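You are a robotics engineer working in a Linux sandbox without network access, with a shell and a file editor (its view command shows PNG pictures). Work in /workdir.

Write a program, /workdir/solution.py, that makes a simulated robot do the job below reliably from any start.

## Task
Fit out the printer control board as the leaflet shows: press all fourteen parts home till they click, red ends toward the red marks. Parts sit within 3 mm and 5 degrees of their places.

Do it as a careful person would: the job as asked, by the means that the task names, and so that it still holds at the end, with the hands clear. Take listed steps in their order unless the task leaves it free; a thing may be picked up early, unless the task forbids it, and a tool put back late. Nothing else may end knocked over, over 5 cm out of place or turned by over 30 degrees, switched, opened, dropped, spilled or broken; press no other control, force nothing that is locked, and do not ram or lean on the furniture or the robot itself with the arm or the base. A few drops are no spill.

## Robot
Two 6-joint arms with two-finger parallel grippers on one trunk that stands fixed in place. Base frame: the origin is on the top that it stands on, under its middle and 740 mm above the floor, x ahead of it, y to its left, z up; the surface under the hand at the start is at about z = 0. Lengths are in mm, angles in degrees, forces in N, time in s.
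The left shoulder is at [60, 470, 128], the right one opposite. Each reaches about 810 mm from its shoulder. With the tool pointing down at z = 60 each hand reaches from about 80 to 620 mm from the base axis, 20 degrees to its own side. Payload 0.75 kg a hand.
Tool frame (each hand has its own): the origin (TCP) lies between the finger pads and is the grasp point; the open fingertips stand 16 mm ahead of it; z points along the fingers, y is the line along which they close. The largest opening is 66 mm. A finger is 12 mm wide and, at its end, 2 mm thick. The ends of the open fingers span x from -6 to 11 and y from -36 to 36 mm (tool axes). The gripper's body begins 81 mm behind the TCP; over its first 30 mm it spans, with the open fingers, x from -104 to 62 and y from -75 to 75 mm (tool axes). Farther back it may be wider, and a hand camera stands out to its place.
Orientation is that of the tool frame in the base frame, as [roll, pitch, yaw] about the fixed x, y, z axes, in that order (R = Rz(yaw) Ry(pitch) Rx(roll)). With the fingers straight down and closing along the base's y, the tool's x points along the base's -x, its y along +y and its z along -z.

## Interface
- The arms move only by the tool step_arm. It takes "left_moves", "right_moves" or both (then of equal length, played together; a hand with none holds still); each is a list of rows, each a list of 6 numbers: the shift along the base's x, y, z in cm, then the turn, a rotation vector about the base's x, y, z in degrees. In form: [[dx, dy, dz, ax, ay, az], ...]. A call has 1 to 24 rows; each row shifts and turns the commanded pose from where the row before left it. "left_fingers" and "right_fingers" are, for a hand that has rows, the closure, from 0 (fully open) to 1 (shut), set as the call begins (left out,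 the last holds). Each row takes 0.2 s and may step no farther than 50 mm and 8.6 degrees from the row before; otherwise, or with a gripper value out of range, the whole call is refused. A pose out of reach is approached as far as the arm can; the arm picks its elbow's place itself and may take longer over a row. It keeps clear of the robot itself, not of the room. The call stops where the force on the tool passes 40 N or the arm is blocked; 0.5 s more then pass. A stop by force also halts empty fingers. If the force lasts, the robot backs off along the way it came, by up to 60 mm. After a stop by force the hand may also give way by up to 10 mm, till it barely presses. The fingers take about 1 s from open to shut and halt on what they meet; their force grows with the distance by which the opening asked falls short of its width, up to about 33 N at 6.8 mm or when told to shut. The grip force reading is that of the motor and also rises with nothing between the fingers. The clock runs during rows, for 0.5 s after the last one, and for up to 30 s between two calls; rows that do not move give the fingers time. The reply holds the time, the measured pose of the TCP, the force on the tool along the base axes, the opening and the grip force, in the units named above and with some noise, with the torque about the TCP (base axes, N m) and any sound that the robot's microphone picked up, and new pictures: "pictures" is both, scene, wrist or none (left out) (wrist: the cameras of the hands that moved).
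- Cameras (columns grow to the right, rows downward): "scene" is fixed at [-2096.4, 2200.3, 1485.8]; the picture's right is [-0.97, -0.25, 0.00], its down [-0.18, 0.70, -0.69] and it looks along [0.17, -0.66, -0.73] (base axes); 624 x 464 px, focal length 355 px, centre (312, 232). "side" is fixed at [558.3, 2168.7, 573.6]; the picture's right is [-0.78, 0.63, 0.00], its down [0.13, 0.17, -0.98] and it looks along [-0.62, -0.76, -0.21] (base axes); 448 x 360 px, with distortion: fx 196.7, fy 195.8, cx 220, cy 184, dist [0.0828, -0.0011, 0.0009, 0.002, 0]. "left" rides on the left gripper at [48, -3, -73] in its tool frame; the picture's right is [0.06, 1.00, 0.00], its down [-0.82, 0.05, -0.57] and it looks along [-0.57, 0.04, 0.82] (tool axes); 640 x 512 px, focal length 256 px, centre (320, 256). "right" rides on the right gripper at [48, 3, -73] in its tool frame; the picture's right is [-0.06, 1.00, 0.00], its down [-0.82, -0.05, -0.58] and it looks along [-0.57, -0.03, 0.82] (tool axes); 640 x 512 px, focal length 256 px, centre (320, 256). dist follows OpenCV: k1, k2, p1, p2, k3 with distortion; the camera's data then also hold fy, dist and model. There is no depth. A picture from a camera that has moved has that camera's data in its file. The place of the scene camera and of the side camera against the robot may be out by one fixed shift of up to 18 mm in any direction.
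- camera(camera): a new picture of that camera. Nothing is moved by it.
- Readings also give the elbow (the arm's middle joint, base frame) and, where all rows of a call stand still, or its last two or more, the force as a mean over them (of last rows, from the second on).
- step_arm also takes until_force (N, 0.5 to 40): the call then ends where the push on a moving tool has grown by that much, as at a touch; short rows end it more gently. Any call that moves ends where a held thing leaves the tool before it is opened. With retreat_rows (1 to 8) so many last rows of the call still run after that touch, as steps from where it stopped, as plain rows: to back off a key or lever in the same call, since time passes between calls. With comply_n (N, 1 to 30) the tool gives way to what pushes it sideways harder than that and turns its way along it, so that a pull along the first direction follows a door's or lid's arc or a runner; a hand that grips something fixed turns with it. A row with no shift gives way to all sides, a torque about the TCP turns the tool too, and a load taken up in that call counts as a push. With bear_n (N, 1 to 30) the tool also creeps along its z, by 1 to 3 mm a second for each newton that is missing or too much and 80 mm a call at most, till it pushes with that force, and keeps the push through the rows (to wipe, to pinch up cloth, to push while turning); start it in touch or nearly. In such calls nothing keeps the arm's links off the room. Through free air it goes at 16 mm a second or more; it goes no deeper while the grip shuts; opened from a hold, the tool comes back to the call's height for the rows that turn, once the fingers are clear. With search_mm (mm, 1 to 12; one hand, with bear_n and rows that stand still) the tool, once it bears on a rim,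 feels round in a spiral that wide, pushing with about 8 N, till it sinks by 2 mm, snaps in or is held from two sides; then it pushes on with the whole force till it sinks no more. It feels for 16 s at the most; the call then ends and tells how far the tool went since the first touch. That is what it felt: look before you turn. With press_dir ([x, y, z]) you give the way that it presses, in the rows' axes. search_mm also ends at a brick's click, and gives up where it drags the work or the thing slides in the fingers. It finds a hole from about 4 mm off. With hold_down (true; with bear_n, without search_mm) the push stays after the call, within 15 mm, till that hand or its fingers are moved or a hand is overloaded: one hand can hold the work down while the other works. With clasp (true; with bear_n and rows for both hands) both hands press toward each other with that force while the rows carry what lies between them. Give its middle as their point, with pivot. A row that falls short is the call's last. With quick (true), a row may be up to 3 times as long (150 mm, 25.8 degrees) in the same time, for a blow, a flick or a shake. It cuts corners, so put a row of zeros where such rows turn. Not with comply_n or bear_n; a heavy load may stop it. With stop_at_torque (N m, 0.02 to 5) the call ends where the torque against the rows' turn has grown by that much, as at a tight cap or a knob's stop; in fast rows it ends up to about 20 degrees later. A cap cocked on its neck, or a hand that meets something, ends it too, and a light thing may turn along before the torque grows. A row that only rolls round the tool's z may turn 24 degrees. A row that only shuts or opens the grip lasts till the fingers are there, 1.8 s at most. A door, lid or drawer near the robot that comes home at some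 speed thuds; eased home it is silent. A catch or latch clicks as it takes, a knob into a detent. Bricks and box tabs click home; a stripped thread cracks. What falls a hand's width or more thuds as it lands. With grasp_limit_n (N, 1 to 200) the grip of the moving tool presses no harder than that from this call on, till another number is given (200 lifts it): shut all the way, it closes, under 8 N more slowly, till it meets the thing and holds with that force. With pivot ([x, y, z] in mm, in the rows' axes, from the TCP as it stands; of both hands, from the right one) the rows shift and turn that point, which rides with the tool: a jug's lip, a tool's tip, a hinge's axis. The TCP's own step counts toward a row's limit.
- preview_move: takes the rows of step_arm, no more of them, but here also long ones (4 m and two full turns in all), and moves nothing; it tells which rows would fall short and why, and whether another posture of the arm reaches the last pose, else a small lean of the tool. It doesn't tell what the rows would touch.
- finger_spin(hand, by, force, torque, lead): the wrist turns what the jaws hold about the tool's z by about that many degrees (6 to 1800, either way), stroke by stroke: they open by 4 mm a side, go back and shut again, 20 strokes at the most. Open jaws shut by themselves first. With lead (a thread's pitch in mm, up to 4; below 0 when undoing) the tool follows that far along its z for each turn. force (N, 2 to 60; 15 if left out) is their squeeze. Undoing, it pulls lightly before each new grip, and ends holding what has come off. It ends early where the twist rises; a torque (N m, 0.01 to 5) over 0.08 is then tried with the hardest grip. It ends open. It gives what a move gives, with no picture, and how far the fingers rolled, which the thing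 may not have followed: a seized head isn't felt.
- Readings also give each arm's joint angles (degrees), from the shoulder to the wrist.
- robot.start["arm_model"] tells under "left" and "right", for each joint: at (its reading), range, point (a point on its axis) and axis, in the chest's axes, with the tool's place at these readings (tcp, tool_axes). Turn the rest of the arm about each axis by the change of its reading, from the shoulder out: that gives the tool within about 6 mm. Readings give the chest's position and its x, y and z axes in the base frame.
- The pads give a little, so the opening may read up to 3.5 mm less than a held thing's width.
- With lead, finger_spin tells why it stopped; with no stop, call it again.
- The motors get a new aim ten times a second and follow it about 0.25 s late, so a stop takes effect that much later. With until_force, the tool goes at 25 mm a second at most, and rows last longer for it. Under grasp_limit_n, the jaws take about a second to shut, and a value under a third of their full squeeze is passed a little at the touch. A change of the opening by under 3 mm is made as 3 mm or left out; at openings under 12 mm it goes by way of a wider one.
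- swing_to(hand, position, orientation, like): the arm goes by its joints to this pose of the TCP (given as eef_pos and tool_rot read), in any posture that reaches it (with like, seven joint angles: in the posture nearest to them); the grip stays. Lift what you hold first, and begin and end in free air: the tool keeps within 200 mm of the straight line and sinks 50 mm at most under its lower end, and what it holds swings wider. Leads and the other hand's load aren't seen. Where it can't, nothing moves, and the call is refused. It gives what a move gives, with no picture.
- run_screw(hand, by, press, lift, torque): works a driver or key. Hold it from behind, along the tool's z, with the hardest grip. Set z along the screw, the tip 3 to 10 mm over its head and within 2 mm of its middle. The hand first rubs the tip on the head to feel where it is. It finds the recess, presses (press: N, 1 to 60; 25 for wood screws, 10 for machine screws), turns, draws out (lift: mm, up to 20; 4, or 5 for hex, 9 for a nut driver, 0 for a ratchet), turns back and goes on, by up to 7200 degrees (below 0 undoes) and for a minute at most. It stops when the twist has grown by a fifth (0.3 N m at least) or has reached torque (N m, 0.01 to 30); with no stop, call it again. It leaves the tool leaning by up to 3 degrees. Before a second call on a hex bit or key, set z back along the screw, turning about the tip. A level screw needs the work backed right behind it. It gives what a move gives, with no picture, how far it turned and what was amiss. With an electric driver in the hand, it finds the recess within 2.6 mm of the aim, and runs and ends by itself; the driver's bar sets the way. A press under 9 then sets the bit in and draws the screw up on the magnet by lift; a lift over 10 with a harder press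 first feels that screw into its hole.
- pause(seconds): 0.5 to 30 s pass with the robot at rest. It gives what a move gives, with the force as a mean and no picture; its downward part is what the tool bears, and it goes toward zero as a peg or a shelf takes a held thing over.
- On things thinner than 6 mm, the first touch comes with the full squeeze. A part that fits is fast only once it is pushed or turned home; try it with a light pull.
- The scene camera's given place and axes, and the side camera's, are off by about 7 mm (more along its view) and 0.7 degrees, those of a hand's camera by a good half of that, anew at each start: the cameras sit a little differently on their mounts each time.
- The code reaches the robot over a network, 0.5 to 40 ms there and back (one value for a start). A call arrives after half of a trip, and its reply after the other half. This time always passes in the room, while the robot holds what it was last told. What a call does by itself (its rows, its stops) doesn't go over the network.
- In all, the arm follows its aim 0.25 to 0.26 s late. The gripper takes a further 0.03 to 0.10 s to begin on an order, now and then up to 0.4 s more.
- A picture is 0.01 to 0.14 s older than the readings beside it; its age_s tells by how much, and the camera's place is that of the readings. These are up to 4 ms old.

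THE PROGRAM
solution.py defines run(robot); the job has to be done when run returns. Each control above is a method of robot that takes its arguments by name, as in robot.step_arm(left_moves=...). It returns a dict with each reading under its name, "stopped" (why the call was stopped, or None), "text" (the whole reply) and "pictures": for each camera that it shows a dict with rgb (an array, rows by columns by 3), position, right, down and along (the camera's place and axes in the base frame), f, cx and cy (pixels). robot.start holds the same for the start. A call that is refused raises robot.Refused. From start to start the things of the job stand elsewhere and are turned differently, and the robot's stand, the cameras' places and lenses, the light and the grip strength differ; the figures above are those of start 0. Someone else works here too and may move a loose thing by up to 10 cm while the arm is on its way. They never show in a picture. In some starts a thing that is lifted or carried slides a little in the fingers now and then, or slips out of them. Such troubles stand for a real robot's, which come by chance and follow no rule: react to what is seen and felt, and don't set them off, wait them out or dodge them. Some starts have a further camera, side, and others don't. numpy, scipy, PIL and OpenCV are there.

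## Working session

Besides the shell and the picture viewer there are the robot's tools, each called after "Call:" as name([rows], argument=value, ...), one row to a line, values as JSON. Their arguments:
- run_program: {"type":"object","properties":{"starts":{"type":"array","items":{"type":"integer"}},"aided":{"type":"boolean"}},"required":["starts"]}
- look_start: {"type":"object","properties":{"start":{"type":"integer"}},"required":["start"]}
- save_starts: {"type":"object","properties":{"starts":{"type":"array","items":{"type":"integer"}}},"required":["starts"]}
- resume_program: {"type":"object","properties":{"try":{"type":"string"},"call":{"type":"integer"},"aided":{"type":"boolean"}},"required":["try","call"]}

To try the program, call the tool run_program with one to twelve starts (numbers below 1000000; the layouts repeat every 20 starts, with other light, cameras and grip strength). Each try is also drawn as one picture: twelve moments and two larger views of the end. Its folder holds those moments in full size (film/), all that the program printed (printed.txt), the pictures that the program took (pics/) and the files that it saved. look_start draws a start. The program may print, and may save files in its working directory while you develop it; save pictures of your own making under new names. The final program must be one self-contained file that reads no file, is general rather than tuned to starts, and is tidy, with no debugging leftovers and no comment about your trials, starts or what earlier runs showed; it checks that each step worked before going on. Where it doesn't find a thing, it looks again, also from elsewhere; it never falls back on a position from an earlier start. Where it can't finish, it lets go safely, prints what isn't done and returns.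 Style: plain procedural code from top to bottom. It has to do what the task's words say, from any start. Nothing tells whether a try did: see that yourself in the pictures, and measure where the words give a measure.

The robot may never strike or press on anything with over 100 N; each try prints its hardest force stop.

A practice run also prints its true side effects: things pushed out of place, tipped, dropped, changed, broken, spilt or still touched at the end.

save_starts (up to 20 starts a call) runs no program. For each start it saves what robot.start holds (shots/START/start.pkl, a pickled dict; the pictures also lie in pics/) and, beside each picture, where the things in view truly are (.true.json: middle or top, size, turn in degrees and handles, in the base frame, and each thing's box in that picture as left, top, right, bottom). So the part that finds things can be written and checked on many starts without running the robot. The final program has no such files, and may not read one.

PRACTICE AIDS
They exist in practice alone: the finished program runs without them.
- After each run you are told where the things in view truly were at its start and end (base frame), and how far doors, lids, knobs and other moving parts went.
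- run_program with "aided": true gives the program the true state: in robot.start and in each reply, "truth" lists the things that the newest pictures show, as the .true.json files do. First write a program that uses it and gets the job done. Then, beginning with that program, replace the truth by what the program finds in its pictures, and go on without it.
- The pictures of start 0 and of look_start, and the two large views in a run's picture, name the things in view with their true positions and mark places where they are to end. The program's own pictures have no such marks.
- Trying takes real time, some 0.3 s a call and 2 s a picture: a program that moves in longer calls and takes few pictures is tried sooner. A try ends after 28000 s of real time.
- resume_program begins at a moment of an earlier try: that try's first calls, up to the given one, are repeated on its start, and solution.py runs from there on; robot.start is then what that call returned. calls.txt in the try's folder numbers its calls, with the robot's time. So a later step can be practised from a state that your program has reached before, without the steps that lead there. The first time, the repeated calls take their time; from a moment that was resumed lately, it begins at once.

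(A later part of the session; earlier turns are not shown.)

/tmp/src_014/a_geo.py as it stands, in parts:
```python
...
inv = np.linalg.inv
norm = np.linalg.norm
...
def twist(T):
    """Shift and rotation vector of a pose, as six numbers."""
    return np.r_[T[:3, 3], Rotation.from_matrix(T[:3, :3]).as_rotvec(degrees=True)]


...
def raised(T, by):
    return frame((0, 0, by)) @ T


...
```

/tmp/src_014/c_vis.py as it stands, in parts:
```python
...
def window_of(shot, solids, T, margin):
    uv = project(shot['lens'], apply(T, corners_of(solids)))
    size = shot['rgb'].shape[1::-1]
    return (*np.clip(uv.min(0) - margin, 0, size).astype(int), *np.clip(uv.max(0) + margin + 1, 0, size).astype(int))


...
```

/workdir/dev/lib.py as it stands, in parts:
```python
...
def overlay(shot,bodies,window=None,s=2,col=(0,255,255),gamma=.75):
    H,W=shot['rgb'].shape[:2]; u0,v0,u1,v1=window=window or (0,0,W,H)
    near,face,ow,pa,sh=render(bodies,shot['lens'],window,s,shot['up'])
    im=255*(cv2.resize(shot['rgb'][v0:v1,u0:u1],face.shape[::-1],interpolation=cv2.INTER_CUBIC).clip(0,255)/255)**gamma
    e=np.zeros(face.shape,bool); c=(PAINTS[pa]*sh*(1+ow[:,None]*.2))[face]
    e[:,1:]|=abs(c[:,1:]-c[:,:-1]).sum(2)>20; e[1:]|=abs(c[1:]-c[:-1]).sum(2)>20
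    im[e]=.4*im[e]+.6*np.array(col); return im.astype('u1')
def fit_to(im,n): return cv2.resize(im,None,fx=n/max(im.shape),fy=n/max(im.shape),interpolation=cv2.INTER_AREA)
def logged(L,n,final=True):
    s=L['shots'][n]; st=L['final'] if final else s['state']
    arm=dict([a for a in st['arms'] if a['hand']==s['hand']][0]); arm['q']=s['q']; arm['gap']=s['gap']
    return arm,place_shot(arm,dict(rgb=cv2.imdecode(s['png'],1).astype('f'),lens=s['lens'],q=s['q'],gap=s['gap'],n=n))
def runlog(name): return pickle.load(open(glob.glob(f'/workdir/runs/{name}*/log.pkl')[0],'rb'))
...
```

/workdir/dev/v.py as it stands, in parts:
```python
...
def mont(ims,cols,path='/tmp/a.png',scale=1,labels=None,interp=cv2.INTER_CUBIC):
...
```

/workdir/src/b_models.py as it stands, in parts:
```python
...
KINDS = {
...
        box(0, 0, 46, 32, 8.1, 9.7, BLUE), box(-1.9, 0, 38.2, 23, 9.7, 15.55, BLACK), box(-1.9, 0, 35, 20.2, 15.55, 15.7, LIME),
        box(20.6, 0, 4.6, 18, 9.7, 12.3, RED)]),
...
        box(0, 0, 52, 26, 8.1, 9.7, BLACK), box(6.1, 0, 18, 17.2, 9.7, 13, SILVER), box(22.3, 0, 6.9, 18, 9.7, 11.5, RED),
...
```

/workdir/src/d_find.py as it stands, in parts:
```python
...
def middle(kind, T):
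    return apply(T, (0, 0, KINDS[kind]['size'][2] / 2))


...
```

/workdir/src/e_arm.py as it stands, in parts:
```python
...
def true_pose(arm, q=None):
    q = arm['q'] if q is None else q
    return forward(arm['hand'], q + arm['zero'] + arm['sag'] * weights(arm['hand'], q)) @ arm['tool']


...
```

```bash
cd /workdir; cat runs/015_start20/trace.txt | cut -c1-200
```

```text
[45/27] ==== 0 display
[47/29] examine right display [121.8 -37.4   7.6] t11.6 -> display [121.6 -38.1   4.5] t9.4
[47/29] pick right w 46 gap 61 tilt 1 cost 0.4 home tip [ 0.1  0.  10.1]
[51/31]   held True 0.93 [1.  0.3 4.5] SLID tip [ 0.  -0.3  8.2] gap 44.9
[52/32]   held True 1.03 [-0.8 -0.9 -4.6] SLID tip [ 0.  -1.1  7.4] gap 44.9
[55/32]   press True [0.2 0.8 4.7 0.  0.2 0. ] [-0.5  0.8 -1.7 -0.   0.4 -0.2] 44.9
[57/33]   height -0.5
[57/33] ==== 1 processor
[60/35] examine right processor [ 254.7 -213.6    7.1] t9.9 -> processor [ 255.9 -214.4    6.5] t10.6
[60/35] pick right w 52 gap 62 tilt 8 cost 0.7 home tip [-0.3  0.1 10.7]
[63/37]   held True 1.46 [-0.2 -0.2  0.2]  tip [-0.1  0.4  9.7] gap 51.4
[65/38]   held True 1.41 [-0.   0.   0.1]  tip [-0.1  0.3  9.7] gap 51.4
[73/38]   press True [-1.3  0.9  6.   0.2  0.5  0.1] [-1.2  1.4 -2.8  1.3  3.3  0.6] 51.4
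[75/39]   height -0.3
[75/39] ==== 2 driver
[80/41] examine left driver [430.  154.4  11.4] t11.2 -> driver [428.6 154.3  10.7] t10.0
[80/41] pick left w 10.1 gap 25.1 tilt 0 cost 0.1 home tip [-1. -0. 14.]
[83/43]   held True 1.27 [-0.2 -0.2 -0.3]  tip [-1.2  0.  12.5] gap 9.0
[84/44]   held True 0.78 [ 0.1  0.1 -0. ]  tip [-1.3  0.  12.6] gap 8.8
[91/44]   press True [-0.2 -0.3  5.5  0.2  0.3 -0. ] [-0.6  0.3 -1.8  1.   0.8  0.3] 8.8
[93/45]   height -0.0
[93/45] ==== 3 driver
[95/47] examine left driver [239.3 253.3  11.3] t10.3 -> driver [241.4 254.   11. ] t11.0
[95/47] pick left w 10.1 gap 25.1 tilt 0 cost 0.4 home tip [-1.  0. 14.]
[101/49]   held True 0.97 [-0.1 -0.2  0.8]  tip [-0.4 -0.  13.7] gap 9.0
[103/50]   held True 0.84 [-0.6  0.2  9. ] SLID tip [-1.  -0.  13.8] gap 8.8
[107/50]   press False [ 0.   0.4  3.7  0.2 -0.  -0.1] [-0.2 -0.  -0.7  1.5  0.3 -0.1] 8.8
[108/51]   held True 0.70 [-0.1 -0.   0. ]  tip [-1.1 -0.1 13.7] gap 8.8
[116/51]   press False [-0.3 -0.1  4.  -0.2  0.1  0.1] [ 0.1  0.5 -1.   2.4  1.6  0.8] 8.8
[117/52]   held True 0.71 [ 0.3  0.1 -0.1]  tip [-0.9 -0.1 13.9] gap 8.8
[119/53]   height 2.0
[125/53]   press False [375.   80.2  48. ] [378.   78.1  46.2] 9.0
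[129/54]   height None
[129/54]   LOSS driver [374.2  81.2  22.3] t20.0
[131/56] examine left driver [374.2  81.2  22.3] t20.0 -> None
[137/58] examine right driver [462.6 -55.7  11.4] t9.9 -> driver [463.  -53.6  10.2] t9.2
[137/58] pick right w 12.7 gap 27.7 tilt 24 cost 1.5 home tip [-1.7  0.  16. ]
[143/59]  NOPICK [28.0, 19.6, 27.6, 27.6]
[148/61] examine left driver [234.6 128.7  11.3] t9.7 -> driver [234.7 129.3  11. ] t11.9
[148/61] pick left w 10.1 gap 25.1 tilt 0 cost 0.1 home tip [-1.  0. 14.]
[151/63]   held True 0.88 [ 0.3 -0.2 -0.8]  tip [-1.   0.  12.2] gap 8.8
[152/64]   held True 0.77 [-0.1  0.   0. ]  tip [-1.   0.1 12.2] gap 8.8
[160/64]   press True [-1.6  0.1  4.   0.1  0.3 -0.1] [-0.8  0.4 -2.   1.7  1.1 -0.2] 8.8
[162/65]   height -0.2
[162/65] ==== 4 driver
[167/67] examine right driver [463.  -53.6  10.2] t9.2 -> driver [463.9 -54.4  10.5] t9.6
[167/67] pick right w 12.7 gap 27.7 tilt 16 cost 0.9 home tip [-1.7  0.  16. ]
[174/68]  NOPICK [27.6, 16.9, 27.9, 27.9]
[176/70] examine right driver [463.9 -54.4  10.5] t9.6 -> driver [466.4 -54.7  11.5] t11.0
[176/70] pick right w 12.7 gap 27.7 tilt 16 cost 0.9 home tip [-1.7  0.  16. ]
[183/72]   held True 0.98 [-1.4 -0.7  0.3]  tip [-1.7  1.9 15.1] gap 11.8
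[184/73]   held True 0.96 [-0.3 -0.1  0.2]  tip [-1.7  2.1 14.9] gap 11.8
[192/73]   press True [-0.9 -1.1  7.8 -0.3  0.4  0. ] [ 0.3 -2.1 -0.9 -3.3  0.7  2.7] 11.8
[194/74]   height 0.1
[194/74] ==== 5 driver
[221/88] ==== 6 relay
[223/90] examine left relay L [440.8 111.9   8.3] t12.7 -> relay L [439.6 111.8   9.1] t12.6
[223/90] pick left w 22 gap 37 tilt 0 cost 5.9 [135.  120.    6.9] tip [ 0.  0. 16.]
[227/92]   held True 0.67 [-0.  -0.1  0.6]  tip [-0.  -0.3 15.6] gap 20.9
[229/93]   held True 0.77 [-0.   0.   0.2]  tip [ 0.  -0.3 15.6] gap 20.9
[238/95] examine right relay L [135.  120.    6.9] t20.0 -> relay L [134.1 117.1   5.4] t12.5
[238/95] pick right w 22 gap 37 tilt 50 cost 3.0 home tip [-0.  0. 16.]
[242/97]   held True 0.81 [0.1 0.1 3.4]  tip [-0.  -1.9 15.9] gap 20.9
[244/98]   held True 0.91 [0.2 0.3 0.2]  tip [-0.  -1.6 16. ] gap 20.9
[252/98]   press False [-0.2 -0.2  7.8 -0.5  0.1 -0.1] [ 7.3  6.2 -0.5 -2.9 -1.8  0.5] 20.9
[253/99]   held True 1.01 [-0.1  0.1  0.1]  tip [-0.  -1.6 16.1] gap 20.9
[259/99]   press False [ 0.2  0.2  7.2  0.1 -0.3 -0.1] [-5.1 -2.4 -0.6 -2.8 -1.5  0.9] 20.9
[260/100]   held True 1.11 [-0.   0.1  0.1]  tip [-0.  -1.5 16.2] gap 20.9
[261/101]   held True 1.21 [-0.1  0.  -0.2]  tip [-0.  -1.6 16.3] gap 20.9
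[265/101]   press True [-0.7  0.2  7.1  0.1  0.2  0.1] [-0.  -2.4 -0.6 -2.3 -0.1 -0.1] 20.9
[267/102]   height 1.3
[267/102] ==== 7 relay
[272/104] examine left relay [410.  276.8  15.3] t10.8 -> relay [409.1 276.2  16.3] t10.4
[272/104] pick left w 22 gap 37 tilt 0 cost 0.2 home tip [ 0.  0. 16.]
[275/106]   held True 1.08 [ 0.5  0.1 -1.1]  tip [-0.  -0.3 16.2] gap 20.9
[277/107]   held True 1.14 [-0.   0.2  1.2]  tip [ 0.  -0.2 16.4] gap 20.9
[283/107]   press True [-0.1  0.1  7.1  0.   0.2  0.1] [-0.4 -0.2  0.4 -0.3  0.8 -0. ] 20.9
[285/108]   height 1.7
[285/108] ==== 8 yellow fuse
[287/110] examine left yellow fuse L [182.7  54.4   2.8] t11.2 -> yellow fuse L [182.8  55.6   4.1] t11.9
[287/110] pick right w 19 gap 34 tilt 0 cost 6.4 [225.  -45.    3.7] tip [-0.  -2.9 13.4]
[293/112]   held True 1.00 [-0.  -0.1  0.3]  tip [-0.  -2.3 14.4] gap 17.8
[295/113]   held True 0.80 [ 0.  -0.   0.2]  tip [ 0.  -2.3 14.5] gap 17.8
[304/115] examine left yellow fuse L [225.  -45.    3.7] t20.0 -> yellow fuse L [224.4 -42.    4.2] t13.7
[304/115] pick left w 19 gap 25 tilt 47 cost 5.0 home tip [-0.   0.9 13.5]
[309/117]   held True 0.61 [ -5.9  -2.6 -23.7] SLID tip [-0.  -3.1 16.4] gap 17.9
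[311/118]   held True 0.71 [2.9 1.9 8.4] SLID tip [-0.   0.1 14.9] gap 17.9
[313/119]   held True 0.77 [ 2.2  0.4 12.4] SLID tip [-0.   1.8 13.6] gap 17.9
[319/121] examine left yellow fuse L [224.4 -42.    4.2] t20.0 -> yellow fuse L [223.7 -41.3   4.7] t11.8
[319/121] pick left w 19 gap 25 tilt 47 cost 5.7 home tip [ 0.   0.9 13.5]
[324/123]   held False 0.00 [0. 0. 0.]  tip [ 0.   1.3 12.3] gap 17.9
[326/123]  NOPICK [24.6, 17.9, 25.8, 24.9]
[329/125] examine left yellow fuse L [223.7 -41.3   4.7] t11.8 -> yellow fuse L [221.9 -41.4   4.5] t11.5
[329/125] pick left w 19 gap 25 tilt 47 cost 5.7 home tip [ 0.   0.9 13.5]
[334/127]   held False 0.00 [ 0. -0.  0.]  tip [ 0.   1.4 12.4] gap 18.1
[336/128]   held True 0.98 [ 1.   0.8 23.8] SLID tip [ 0.   2.6 12.8] gap 17.9
[341/128]   press False [-0.  -0.5  6.1 -0.1 -0.1 -0. ] [ 1.6  2.4 -6.2 -1.9  1.4 -0.4] 17.8
[342/129]   held True 1.01 [0.6 0.3 0.1]  tip [ 0.   3.3 12.9] gap 17.8
[345/129]   press False [ 0.6  0.6  2.1  0.1 -0.4 -0.2] [  5.3  22.1 -13.4  -0.1   0.2  -1.6] 17.8
[346/130]   held False 1.01 [-0.  0.  0.]  tip [ 0.   3.3 12.9] gap 17.8
[347/131]   held True 1.03 [ 0.5  0.2 -0.3]  tip [ 0.   3.8 13. ] gap 17.8
[355/131]   press False [-0.6 -1.   5.3 -0.4  0.3  0.2] [  3.3  11.6 -12.2  -1.2   1.5  -0.7] 17.9
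[356/132]   held True 0.88 [  7.3   4.8 -13.8] SLID tip [-0.  12.5 13. ] gap 17.9
[358/133]   held True 0.72 [ -2.3 -14.7 -50.8] SLID tip [-0.  -2.3 13.7] gap 17.9
[365/135] examine left yellow fuse L [221.9 -41.4   4.5] t20.0 -> yellow fuse L [223.6 -41.    4.4] t13.2
[365/135] pick right w 19 gap 34 tilt 0 cost 6.1 [135.   30.    1.7] tip [-0.  -2.8 13.5]
[374/137]   held True 1.01 [0.6 0.1 0.2]  tip [ 0.  -2.9 14.8] gap 17.8
[375/138]   held True 1.09 [ 0.   0.1 -0. ]  tip [-0.  -2.8 14.8] gap 17.8
[384/140] examine left yellow fuse L [135.   30.    1.7] t20.0 -> yellow fuse L [134.6  33.    2. ] t13.4
[384/140] pick left w 19 gap 34 tilt 47 cost 3.1 home tip [-0.   0.9 13.5]
[390/142]   held True 1.02 [-3.8 -0.5  7.1] SLID tip [-0.  -1.6 14.6] gap 17.8
[392/143]   held True 1.12 [ 5.4  0.6 14.4] SLID tip [-0.   3.7 13.1] gap 17.8
[400/143]   press False [-1.2 -0.4  4.2 -0.  -0.  -0. ] [-2.5  1.5 -5.7 -1.4  0.9 -1.7] 17.9
[401/144]   held True 1.22 [  2.3  -0.2 -14.2] SLID tip [-0.   5.5 11.7] gap 17.9
[407/144]   press False [-0.3  0.1  3.9  0.  -0.4 -0.1] [ 6.6 -0.2 -6.7 -0.5  0.1 -3.2] 17.8
[408/145]   held True 0.71 [1.1 0.4 0.5]  tip [-0.   6.6 11.4] gap 17.8
[409/146]   held True 0.79 [-2.9 -2.8  8. ] SLID tip [-0.   2.8 10.2] gap 17.8
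[414/146]   press False [-0.1  0.4  4.4  0.2  0.3  0. ] [ 4.   5.2 -7.3 -2.2  1.5 -1.5] 17.8
[415/147]   held True 0.71 [ 0. -0.  0.]  tip [-0.1  2.8 10.1] gap 17.8
[417/148]   held True 0.77 [-0.  -0.1  0. ]  tip [-0.1  2.7 10.1] gap 17.8
[424/150] examine left yellow fuse L [134.6  33.    2. ] t20.0 -> yellow fuse L [131.7  27.2   2. ] t12.8
[424/150] pick left w 19 gap 34 tilt 47 cost 3.2 home tip [ 0.   0.9 13.5]
[429/152]   held True 1.02 [-4.7  0.2  1.9] SLID tip [-0.  -1.8 16.1] gap 17.8
[431/153]   held True 0.96 [ 4.3  1.  -4.3] SLID tip [-0.   2.  13.7] gap 17.8
[434/153]   press True [-1.1  0.5  6.7 -0.3  0.1 -0.3] [-1.3 -2.  -0.8 -3.6  1.2  0.1] 17.9
[436/154]   height 2.5
[436/154] ==== 9 red fuse
[440/156] examine right red fuse L [ 316.4 -196.6    2.7] t12.5 -> red fuse L [ 317.3 -196.4    3.8] t13.6
[440/156] pick right w 19 gap 34 tilt 1 cost 8.1 [120.  -90.    1.7] tip [ 0.1 -3.1 13.8]
[446/158]   held True 1.13 [ 0.6  0.4 -0.4]  tip [-0.  -1.7 13.3] gap 17.9
[448/159]   held True 1.17 [ 0.5  0.  -0.7]  tip [-0.  -1.7 12.8] gap 17.8
[458/161] examine left red fuse L [120.  -90.    1.7] t20.0 -> red fuse L [117.7 -87.2   2.4] t13.7
[458/161] pick left w 19 gap 34 tilt 50 cost 3.8 home tip [ 0.   1.  13.5]
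[464/163]   held True 0.84 [-0.1 -0.1  1. ]  tip [ 0.   1.7 13.2] gap 17.8
[467/164]   held True 0.94 [ 0.2  0.1 -0.6]  tip [-0.   1.9 13.2] gap 17.8
[475/164]   press True [ 0.5  0.8  5.8 -0.1 -0.4  0.1] [ 1.   0.5  0.2 -0.1 -1.3 -0.2] 17.8
[477/165]   height 0.1
[477/165] ==== 10 knob
[482/167] examine right knob [216.8  -0.7   8.2] t14.3 -> knob [218.4  -0.1   8.5] t12.6
[482/167] pick left w 18 gap 33 tilt 0 cost 0.0 home tip [0. 0. 5.]
[490/169]   held True 1.35 [-0.  -0.3 -0.3]  tip [-0.7  1.1  3.1] gap 16.2
[491/170]   held True 1.17 [-0.  0. -0.]  tip [-0.7  1.1  3.1] gap 16.2
[496/170]   press True [ 0.3 -0.7  8.1 -0.1 -0.1 -0. ] [ 0.8 -1.  -2.6 -1.4 -0.8 -0.2] 16.0
[498/171]   height 0.1
[498/171] ==== 11 terminal
[503/173] examine right terminal L [ 233.  -167.5   10.4] t11.8 -> terminal L [ 233.  -167.5    9.7] t12.8
[503/173] pick right w 14 gap 29 tilt 50 cost 3.4 home tip [ 0. -0. 14.]
[509/175]   held True 0.73 [-0.3 -0.2 -0.5]  tip [ 2.1  0.  14.9] gap 12.7
[511/176]   held True 0.83 [0.1 0.1 0.2]  tip [ 2.   0.  14.8] gap 12.7
[515/176]   press True [-0.5  0.3  6.6 -0.1 -0.1 -0.2] [ 0.8 -0.  -1.5 -0.2 -2.3 -0.5] 12.7
[517/177]   height -0.6
[517/177] ==== 12 terminal
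[519/179] examine right terminal [ 421.6 -185.    12.3] t10.9 -> terminal [ 422.8 -183.3   13.6] t11.6
[519/179] pick right w 17 gap 32 tilt 0 cost 0.1 home tip [ 0. -0. 14.]
[523/181]   held True 1.07 [ 0.1  0.  -0.2]  tip [-0.  -0.7 13.4] gap 15.8
[524/182]   held True 0.97 [ 0.4  2.9 -1.2] SLID tip [-0.  -1.2 16.3] gap 15.8
[530/182]   press True [-0.2 -0.2  6.   0.1  0.1 -0. ] [ 0.4 -0.3 -0.3 -0.8 -1.2  0.3] 15.8
[532/183]   height -0.5
[532/183] ==== 13 terminal
[534/185] examine right terminal [  35.8 -102.4   12.1] t9.7 -> terminal [  36.6 -104.7    9.7] t10.6
[534/185] pick right w 17 gap 32 tilt 8 cost 0.5 home tip [-0.  0. 14.]
[540/187]   held True 1.33 [-0.  -0.   0.2]  tip [-0.  -0.7 13.5] gap 15.8
[543/188]   held True 0.86 [0.1 0.1 0.2]  tip [-0.  -0.6 13.6] gap 15.8
[551/188]   press True [-0.6  0.5  5.2  0.1  0.3 -0.1] [-0.2  0.3 -1.3  0.2  0.6  0.2] 15.8
[553/189]   height 0.3
```

```bash
cd /workdir; cat >> dev/lib.py <<'E'
NAMES={'display':'display module','processor':'processor module','driver':'stepper driver','relay':'plug-in relay','yellow fuse':'yellow fuse','red fuse':'red fuse','knob':'menu knob','terminal':'terminal block'}
def true_near(L,n,kind,p):
    t=L['shots'][n].get('truth') or []
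    t=t['things'] if isinstance(t,dict) else t
    c=[x for x in t if x['name']==NAMES[kind]]
    return min(c,key=lambda x:norm(np.array(x['centre'])-p)) if c else None
def tell(L,n):
    s=L['shots'][n]; arm,sh=logged(L,n,False); h=s['held']; T=true_pose(arm)@h['pose']; p=middle(h['kind'],T); t=true_near(L,n,h['kind'],p)
    return f"{n} {h['kind']} mine {p.round(1)} tilt {np.degrees(np.arccos(T[2,2])):.0f}"+(f" true-mine {(np.array(t['centre'])-p).round(1)} tilt {t['tilt']} yaw {t['yaw']}" if t else '')
def show(L,ns,cols=6,size=290,margin=30):
    ims=[]
    for n in ns:
        arm,s=logged(L,n,False); r=L['shots'][n]
        if 'held' in r: b=(KINDS[r['held']['kind']]['solids'],inv(arm['mount'])@r['held']['pose']); print(tell(L,n))
        elif 'socket' in r: k,home,h=r['socket']; b=(KINDS[k]['solids'],inv(s['pose'])@raised(r['board']@home,h or 0)); print(n,'socket',k,h,true_near(L,n,k,middle(k,r['board']@home)))
        elif r.get('found'): b=(KINDS[r['found']['kind']]['solids'],inv(s['pose'])@r['found']['pose'])
        else: ims.append(fit_to((255*(s['rgb']/255)**.75).astype('u1'),size)); continue
        ims.append(fit_to(overlay(s,[b],window_of(s,*b,margin),4),size))
    mont(ims,cols,labels=ns)
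E
cat > dev/s.py <<'E'
from lib import *
L=runlog(sys.argv[1]); print('board',twist(L['final']['board'])); show(L,[int(x) for x in sys.argv[2:]])
E
./py dev/s.py 015_start20 49 50 51 52 53 54 97 98 99 101 117 118 119 123 127 128 142 143
```

```text
board [340.59  45.34  18.94  -0.     0.03  -0.51]
49 driver mine [240.9 253.2  11.3] tilt 1 true-mine [1.1 1.8 2.7] tilt 0 yaw 36.0
50 driver mine [372.5  81.3  49.3] tilt 9 true-mine [4.5 2.7 1.7] tilt 1 yaw -90.0
51 driver mine [376.   86.4  31.9] tilt 0 true-mine [5.  2.6 2.1] tilt 9 yaw -90.0
52 driver mine [375.4  82.   31.9] tilt 3 true-mine [4.6 3.  3.1] tilt 7 yaw -89.0
53 socket driver 1.9844380284870553 {'name': 'stepper driver', 'centre': [379.0, 85.0, 35.0], 'size': [16.0, 21.0, 23.0], 'yaw': -89.0, 'tilt': 0, 'foot_top_z': [23.0, 46.0]}
54 socket driver None {'name': 'stepper driver', 'centre': [382.0, 66.0, 31.0], 'size': [16.0, 21.0, 23.0], 'yaw': 21.0, 'tilt': 180, 'foot_top_z': [20.0, 43.0]}
97 relay mine [133.5 115.4   4.9] tilt 86 true-mine [4.5 2.6 3.1] tilt 90 yaw -120.0
98 relay mine [331.2  87.8  53.7] tilt 0 true-mine [3.8 3.2 1.3] tilt 4 yaw -90.0
99 relay mine [331.5  86.4  51. ] tilt 0 true-mine [3.5 2.6 2. ] tilt 4 yaw -91.0
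101 relay mine [330.9  88.   51.8] tilt 1 true-mine [3.1 3.  2.2] tilt 4 yaw -90.0
117 yellow fuse mine [223.  -44.8  11.7] tilt 114 true-mine [ 6.   2.8 -6.7] tilt 90 yaw 172.0
118 yellow fuse mine [306.3 123.9  50.8] tilt 9 true-mine [5.7 3.1 3.2] tilt 24 yaw 93.0
119 yellow fuse mine [225.  -39.9  22.4] tilt 78 true-mine [6.  0.9 0.6] tilt 75 yaw 173.0
123 yellow fuse mine [222.2 -41.3   4.8] tilt 90 true-mine [5.8 0.3 1.2] tilt 90 yaw 172.0
127 yellow fuse mine [221.5 -41.9   4.8] tilt 90 true-mine [ 5.5 -0.1  1.2] tilt 90 yaw 170.0
128 yellow fuse mine [304.3 125.3  47.1] tilt 24 true-mine [-0.3  2.7 -1.1] tilt 2 yaw 88.0
142 yellow fuse mine [133.9  30.9   4.8] tilt 83 true-mine [ 6.1  1.1 -1.8] tilt 90 yaw 131.0
143 yellow fuse mine [308.6 124.1  46.8] tilt 14 true-mine [-0.6  2.9 -0.8] tilt 7 yaw 90.0
```

View /tmp/a.png

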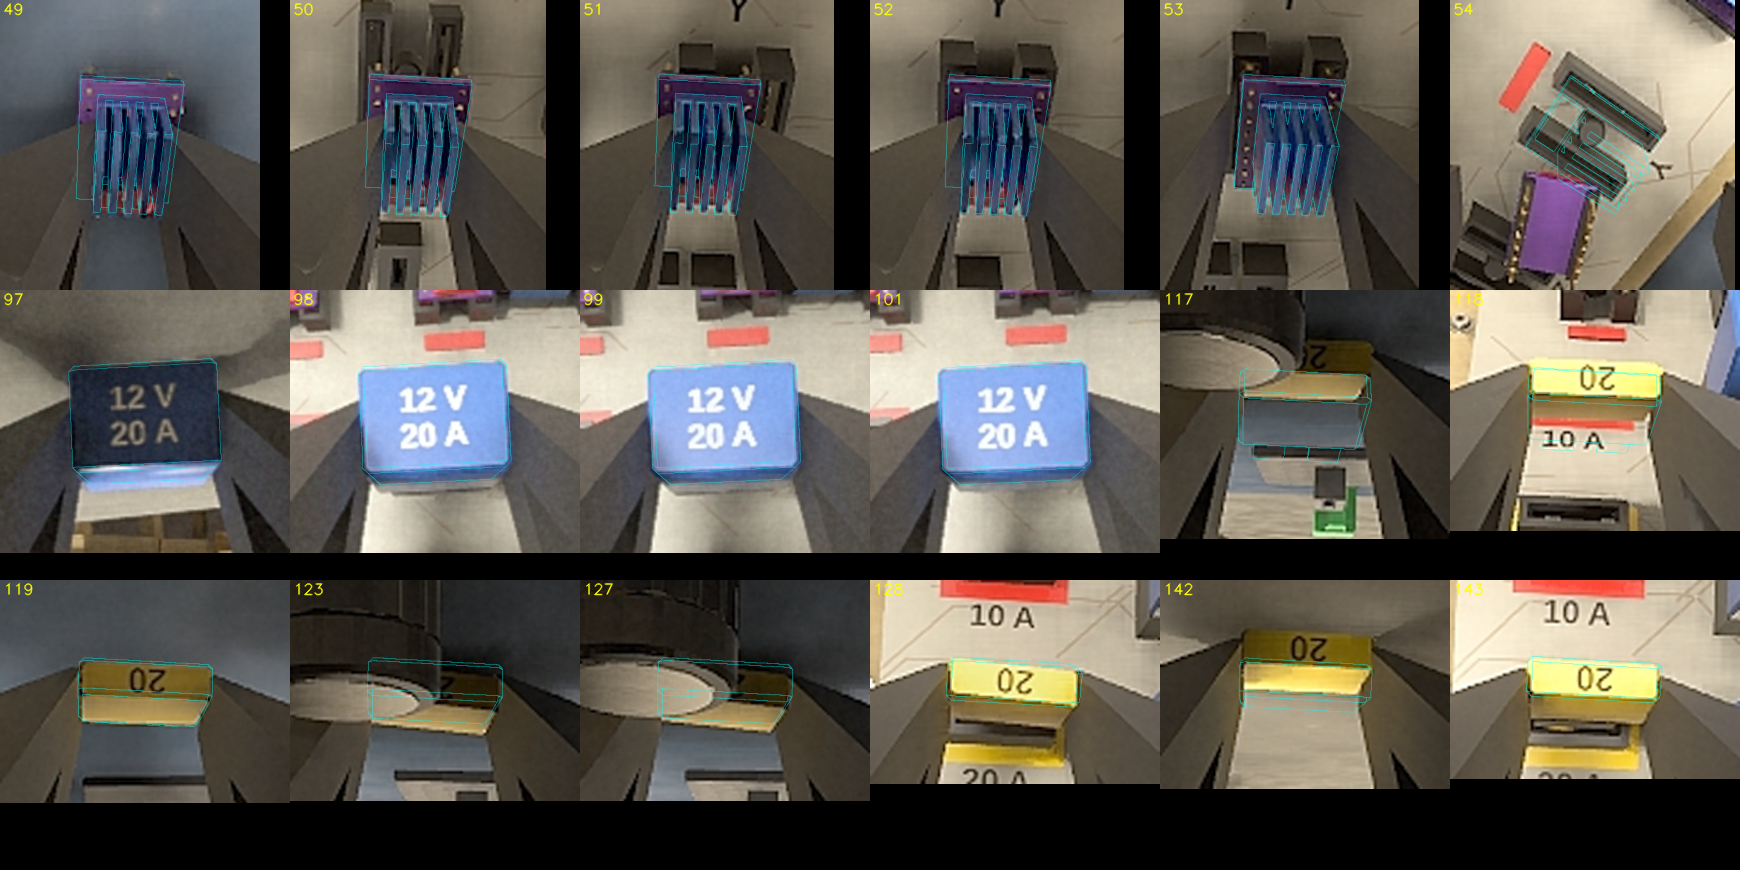

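```bash
cd /workdir; wc -l src/*.py dev/*.py; cat src/a_geo.py src/b_models.py
```

```text
    69 src/a_geo.py
    82 src/b_models.py
   192 src/c_vis.py
   179 src/d_find.py
   211 src/e_arm.py
   154 src/f_space.py
   168 src/g_calib.py
   143 src/h_survey.py
   124 src/i_plan.py
   207 src/j_hand.py
    65 src/y_run.py
    12 dev/an8.py
     9 dev/an9.py
    10 dev/an9b.py
   156 dev/arm.py
    69 dev/ba.py
    72 dev/base.py
    42 dev/board_ba.py
    39 dev/board_ba2.py
    29 dev/board_ba3.py
    36 dev/boot.py
    23 dev/dv.py
    52 dev/exp10.py
    94 dev/exp5.py
    19 dev/exp6.py
    20 dev/exp7.py
    43 dev/finger_fit.py
    49 dev/kin.py
    16 dev/layouts.py
    49 dev/lib.py
    17 dev/models.py
    21 dev/orth.py
    65 dev/part_fit.py
    15 dev/partviews.py
    65 dev/pfit.py
     2 dev/s.py
    21 dev/stiff.py
     4 dev/t1.py
    28 dev/t_band.py
    16 dev/t_cmd.py
    44 dev/t_cmd2.py
    20 dev/t_conv.py
    19 dev/t_feat.py
    31 dev/t_feat2.py
    28 dev/t_find0.py
     8 dev/t_h1.py
    13 dev/t_h2.py
    21 dev/t_h3.py
    22 dev/t_kf.py
    34 dev/t_lab.py
    29 dev/t_lr.py
    20 dev/t_lr2.py
    17 dev/t_mat.py
     7 dev/t_moves.py
    16 dev/t_plan.py
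    16 dev/t_rack.py
    21 dev/t_rack2.py
    28 dev/t_survey.py
    30 dev/v.py
   219 dev/vis.py
    10 dev/x_calib.py
    30 dev/x_survey.py
    95 dev/z_log.py
  3465 total
import cv2
import numpy as np
from scipy.spatial import ConvexHull
from scipy.spatial.transform import Rotation

inv = np.linalg.inv
norm = np.linalg.norm


# Poses and solids. Lengths are in mm, angles in degrees; a pose is a 4 x 4 matrix.

def frame(p=(0, 0, 0), turn=(0, 0, 0)):
    """Pose from a shift and a rotation vector."""
    T = np.eye(4)
    T[:3, :3] = cv2.Rodrigues(np.radians(np.array(turn, float)))[0]
    T[:3, 3] = p
    return T


def twist(T):
    """Shift and rotation vector of a pose, as six numbers."""
    return np.r_[T[:3, 3], Rotation.from_matrix(T[:3, :3]).as_rotvec(degrees=True)]


def apply(T, points):
    return np.asarray(points, float) @ T[:3, :3].T + T[:3, 3]


def raised(T, by):
    return frame((0, 0, by)) @ T


def hull(points, paint):
    """A convex solid: its corners, its face planes and its paint."""
    points = np.array(points, float)
    return points, np.unique(ConvexHull(points).equations.round(4) + 0.0, axis=0), paint


def box(x, y, sx, sy, z0, z1, paint, bevel=0.0):
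    half = np.array([sx, sy, z1 - z0]) / 2
    corners = np.array([(a, b, c) for a in (-1, 1) for b in (-1, 1) for c in (-1, 1)])
    cuts = bevel * (1 - np.eye(3)) if bevel else np.zeros((1, 3))
    return hull(np.vstack([corners * (half - cut) for cut in cuts]) + (x, y, (z0 + z1) / 2), paint)


def drum(x, y, diameter, z0, z1, paint, sides=16):
    angles = np.arange(sides) * 2 * np.pi / sides
    return hull([(x + diameter / 2 * np.cos(a), y + diameter / 2 * np.sin(a), z) for a in angles for z in (z0, z1)], paint)


def shell(x, y, sx, sy, wall, z0, z1, paint):
    return ([box(x + a * (sx - wall) / 2, y, wall, sy, z0, z1, paint) for a in (-1, 1)]
            + [box(x, y + a * (sy - wall) / 2, sx - 2 * wall, wall, z0, z1, paint) for a in (-1, 1)])


def corners_of(solids):
    return np.vstack([solid[0] for solid in solids])


def moved(solids, T):
    return [(apply(T, points), planes @ inv(T), paint) for points, planes, paint in solids]


def loosely(T, point, shift, turn):
    """Spread of a pose in its own frame, from spreads of a shift and of a turn about one of its points along the outer axes."""
    A = np.zeros((6, 6))
    A[:3, :3] = A[3:, 3:] = T[:3, :3].T
    A[:3, 3:] = np.radians(np.cross(np.array(point, float), T[:3, :3])).T
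    return A @ np.diag(np.r_[shift, turn] ** 2.0) @ A.T


# What the things look like.

BLACK, SILVER, RED, YELLOW, GREEN, BLUE, PURPLE, LIME, ORANGE, GOLD, SOCKET, PRINT, WOOD, MAT = range(14)
PAINTS = np.array([(52, 48, 44), (195, 182, 162), (205, 50, 42), (250, 220, 55), (82, 168, 80), (58, 95, 175), (100, 48, 108),
                   (150, 165, 98), (210, 113, 48), (180, 130, 60), (75, 72, 70), (215, 205, 185), (205, 175, 115), (80, 100, 130)], 'f')


def header(count, y):
    """Two rows of pins with their plastic strips."""
    return ([box(0, s * y, 2.54 * count, 2.5, 5.6, 8.1, BLACK) for s in (-1, 1)]
            + [box((k - (count - 1) / 2) * 2.54, s * y, 0.7, 0.7, 0, 10.1, GOLD) for s in (-1, 1) for k in range(count)])


def fuse(paint):
    return dict(size=(19, 5.5, 19), key=paint, fine=[], depth=6.5, grips=[(0, 19, (0, 0, 13.5), True)],
                solids=[box(0, 0, 19, 5.5, 6.5, 19, paint, 0.7)] + [box(s * 4.55, 0, 5.1, 0.8, 0, 7, SILVER) for s in (-1, 1)])


# A part's frame has its origin at the pin tips, z up and x toward the red end. 'depth' is how far it goes into its
# socket; a grip is the axis that the fingers close along, the width there, the place of the fingertips, and whether
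# the part can be pressed home in it.
KINDS = {
    'display': dict(size=(46, 32, 15.7), key=LIME, fine=header(12, 14), depth=5.6, grips=[(0, 46, (0, 0, 3.5), True), (1, 32, (0, 0, 3), False)], solids=[
        box(0, 0, 46, 32, 8.1, 9.7, BLUE), box(-1.9, 0, 38.2, 23, 9.7, 15.55, BLACK), box(-1.9, 0, 35, 20.2, 15.55, 15.7, LIME),
        box(20.6, 0, 4.6, 18, 9.7, 12.3, RED)]),
    'processor': dict(size=(53, 26, 13.6), key=RED, fine=header(15, 11.5), depth=5.6, grips=[(0, 52, (0, 0, 3.5), True), (1, 26, (0, 0, 3), False)], solids=[
        box(0, 0, 52, 26, 8.1, 9.7, BLACK), box(6.1, 0, 18, 17.2, 9.7, 13, SILVER), box(22.3, 0, 6.9, 18, 9.7, 11.5, RED),
        box(-23.1, 0, 7.6, 8.8, 9.7, 13.6, SILVER)]),
    'driver': dict(size=(20.5, 15.5, 22.9), key=BLUE, fine=header(8, 6.35), depth=5.6, grips=[(1, 10.1, (-1, 0, 14), True), (0, 12.7, (-1.7, 0, 16), True)], solids=[
        box(0, 0, 20.5, 15.5, 8.1, 9.7, PURPLE), box(-1.7, 0, 12.7, 10.1, 9.7, 11.9, BLUE), box(7.9, 0, 4.3, 9.3, 9.7, 12.4, RED),
        *[box(-1.7, 2.25 * k, 12.7, 1.1, 11.9, 22.9, BLUE) for k in range(-2, 3)]]),
    'relay': dict(size=(22, 16, 30), key=BLUE, fine=[], depth=8, grips=[(0, 22, (0, 0, 16), True), (1, 16, (0, 0, 16), True)], solids=[
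        box(0, 0, 22, 16, 8, 30, BLUE, 0.8), *[box(6 * s, 0, 0.8, 6, 0, 8, GOLD) for s in (-1, 1)]]),
    'yellow fuse': fuse(YELLOW),
    'red fuse': fuse(RED),
    'knob': dict(size=(18, 18, 16.3), key=SILVER, fine=[], depth=10, grips=[(0, 18, (0, 0, 5), True)], solids=[
        drum(0, 0, 17.8, 0, 16, BLACK), drum(0, 0, 14.2, 16, 16.3, SILVER)]),
    'terminal': dict(size=(17, 14, 24.5), key=GREEN, fine=[], depth=8, grips=[(0, 17, (0, 0, 14), True), (1, 14, (0, 0, 14), True)], solids=[
        box(0, 0, 17, 14, 8, 24, GREEN, 0.5), box(0, 0, 14.8, 7, 0, 9, GREEN, 0.5),
        *[box(5.1 * k, 4.6 * s, 2.85, 2.85, 24, 24.6 if s else 24.1, ORANGE if s else BLACK) for k in (-1, 0, 1) for s in (-1, 0, 1)]])}

# The board's frame has its origin in the middle of the printed face, x toward the drivers and y toward the fuses.
# The sockets in the leaflet's order: the kind of part, the middle of the mouth, and the part's turn.
SOCKETS = [('display', (-42, -8, 8.4), -90), ('processor', (-2, -26, 8.4), -90),
           *[('driver', (34, y, 8.4), 180) for y in (75, 37, -1, -39)],
           ('relay', (-10, 42, 10), 90), ('relay', (-42, 42, 10), 90), ('yellow fuse', (-38, 80, 8.5), 90), ('red fuse', (-4, 80, 8.5), 90),
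           ('knob', (-42, -52, 20), 0), *[('terminal', (x, -84, 10), 90) for x in (40, 2, -36)]]
BOARD_HEIGHT = 20
BOARD = [box(-4.8, 0, 134, 229.6, -18, -9, WOOD), box(0, 0, 124, 208, -1.6, 0, PRINT),
         box(-42, -35, 18, 4, 0, 0.1, RED), box(-2, -56, 18, 4, 0, 0.1, RED),
         box(-38, 80, 14, 26, 0, 0.1, YELLOW), box(-4, 80, 14, 26, 0, 0.1, RED),
         box(-38, 80, 6.8, 20.4, 0, 8.5, SOCKET), box(-4, 80, 6.8, 20.4, 0, 8.5, SOCKET),
         box(-56, -8, 5.6, 33.4, 0, 8.4, SOCKET), box(-28, -8, 5.6, 33.4, 0, 8.4, SOCKET),
         box(-13.4, -26, 5.6, 41.1, 0, 8.4, SOCKET), box(9.4, -26, 5.6, 41.1, 0, 8.4, SOCKET),
         box(-42, -52, 12, 12, 0, 7, SILVER), drum(-42, -52, 5, 7, 20, SILVER, 8),
         *[solid for y in (75, 37, -1, -39) for solid in (
             box(18, y, 4, 14, 0, 0.1, RED), drum(34, y, 5, 0, 6, SOCKET, 8),
             box(34, y - 6.35, 23.3, 5.6, 0, 8.4, SOCKET), box(34, y + 6.35, 23.3, 5.6, 0, 8.4, SOCKET))],
         *[box(x, y, 15.2, 9.6, 0, 10, SOCKET) for x in (-10, -42) for y in (36, 48)],
         *[solid for x in (40, 2, -36) for solid in shell(x, -84, 11.4, 19.4, 2.4, 0, 10, GREEN)]]

# The rest of the work place, in the same frame: the mats, the rack's plate and holders, and the scrap tray.
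MATS = [box(-10, 10, 300, 500, -20, -18, MAT), box(-10, 480, 300, 420, -20, -18, MAT)]
PLATE = box(-5, -175, 250, 44, -20, -15, SOCKET)
FIXTURES = ([box(x, -175, width, 21, -15, -6, SOCKET) for x, width in ((94, 13), (42, 13), (-9, 13), (-65, 8), (-110, 8))]
            + shell(5, 336, 87, 112, 5, -18, 4, RED))
GROUND = [box(0, 30, 220, 330, -19, -18, MAT)]


def fingers(gap):
    """The fingers' four bars, in the tool's frame."""
    return [hull([(edge + slant * d + w * (width + widening * d), s * (gap / 2 + y), 16 - d) for d in (0, 54) for w in (0, 1)
                  for y in (0.105 * d, 1.44 + thickening * d)], BLACK)
            for s in (-1, 1) for edge, slant, width, widening, thickening in ((8.29, 0.194, -9.6, 0, 0.448), (-1.63, -0.379, 9, -0.011, 0.422))]


def knuckles(gap):
    """The fingers' roots, drawn generously."""
    return ([hull([(x, s * (gap / 2 + y), z) for y in (3, 26) for x, z in ((6, -26), (17, -26), (28, -42), (28, -58), (6, -58))], BLACK) for s in (-1, 1)]
            + [box(-6, s * (gap / 2 + 14), 50, 24, -72, -34, BLACK) for s in (-1, 1)])
```

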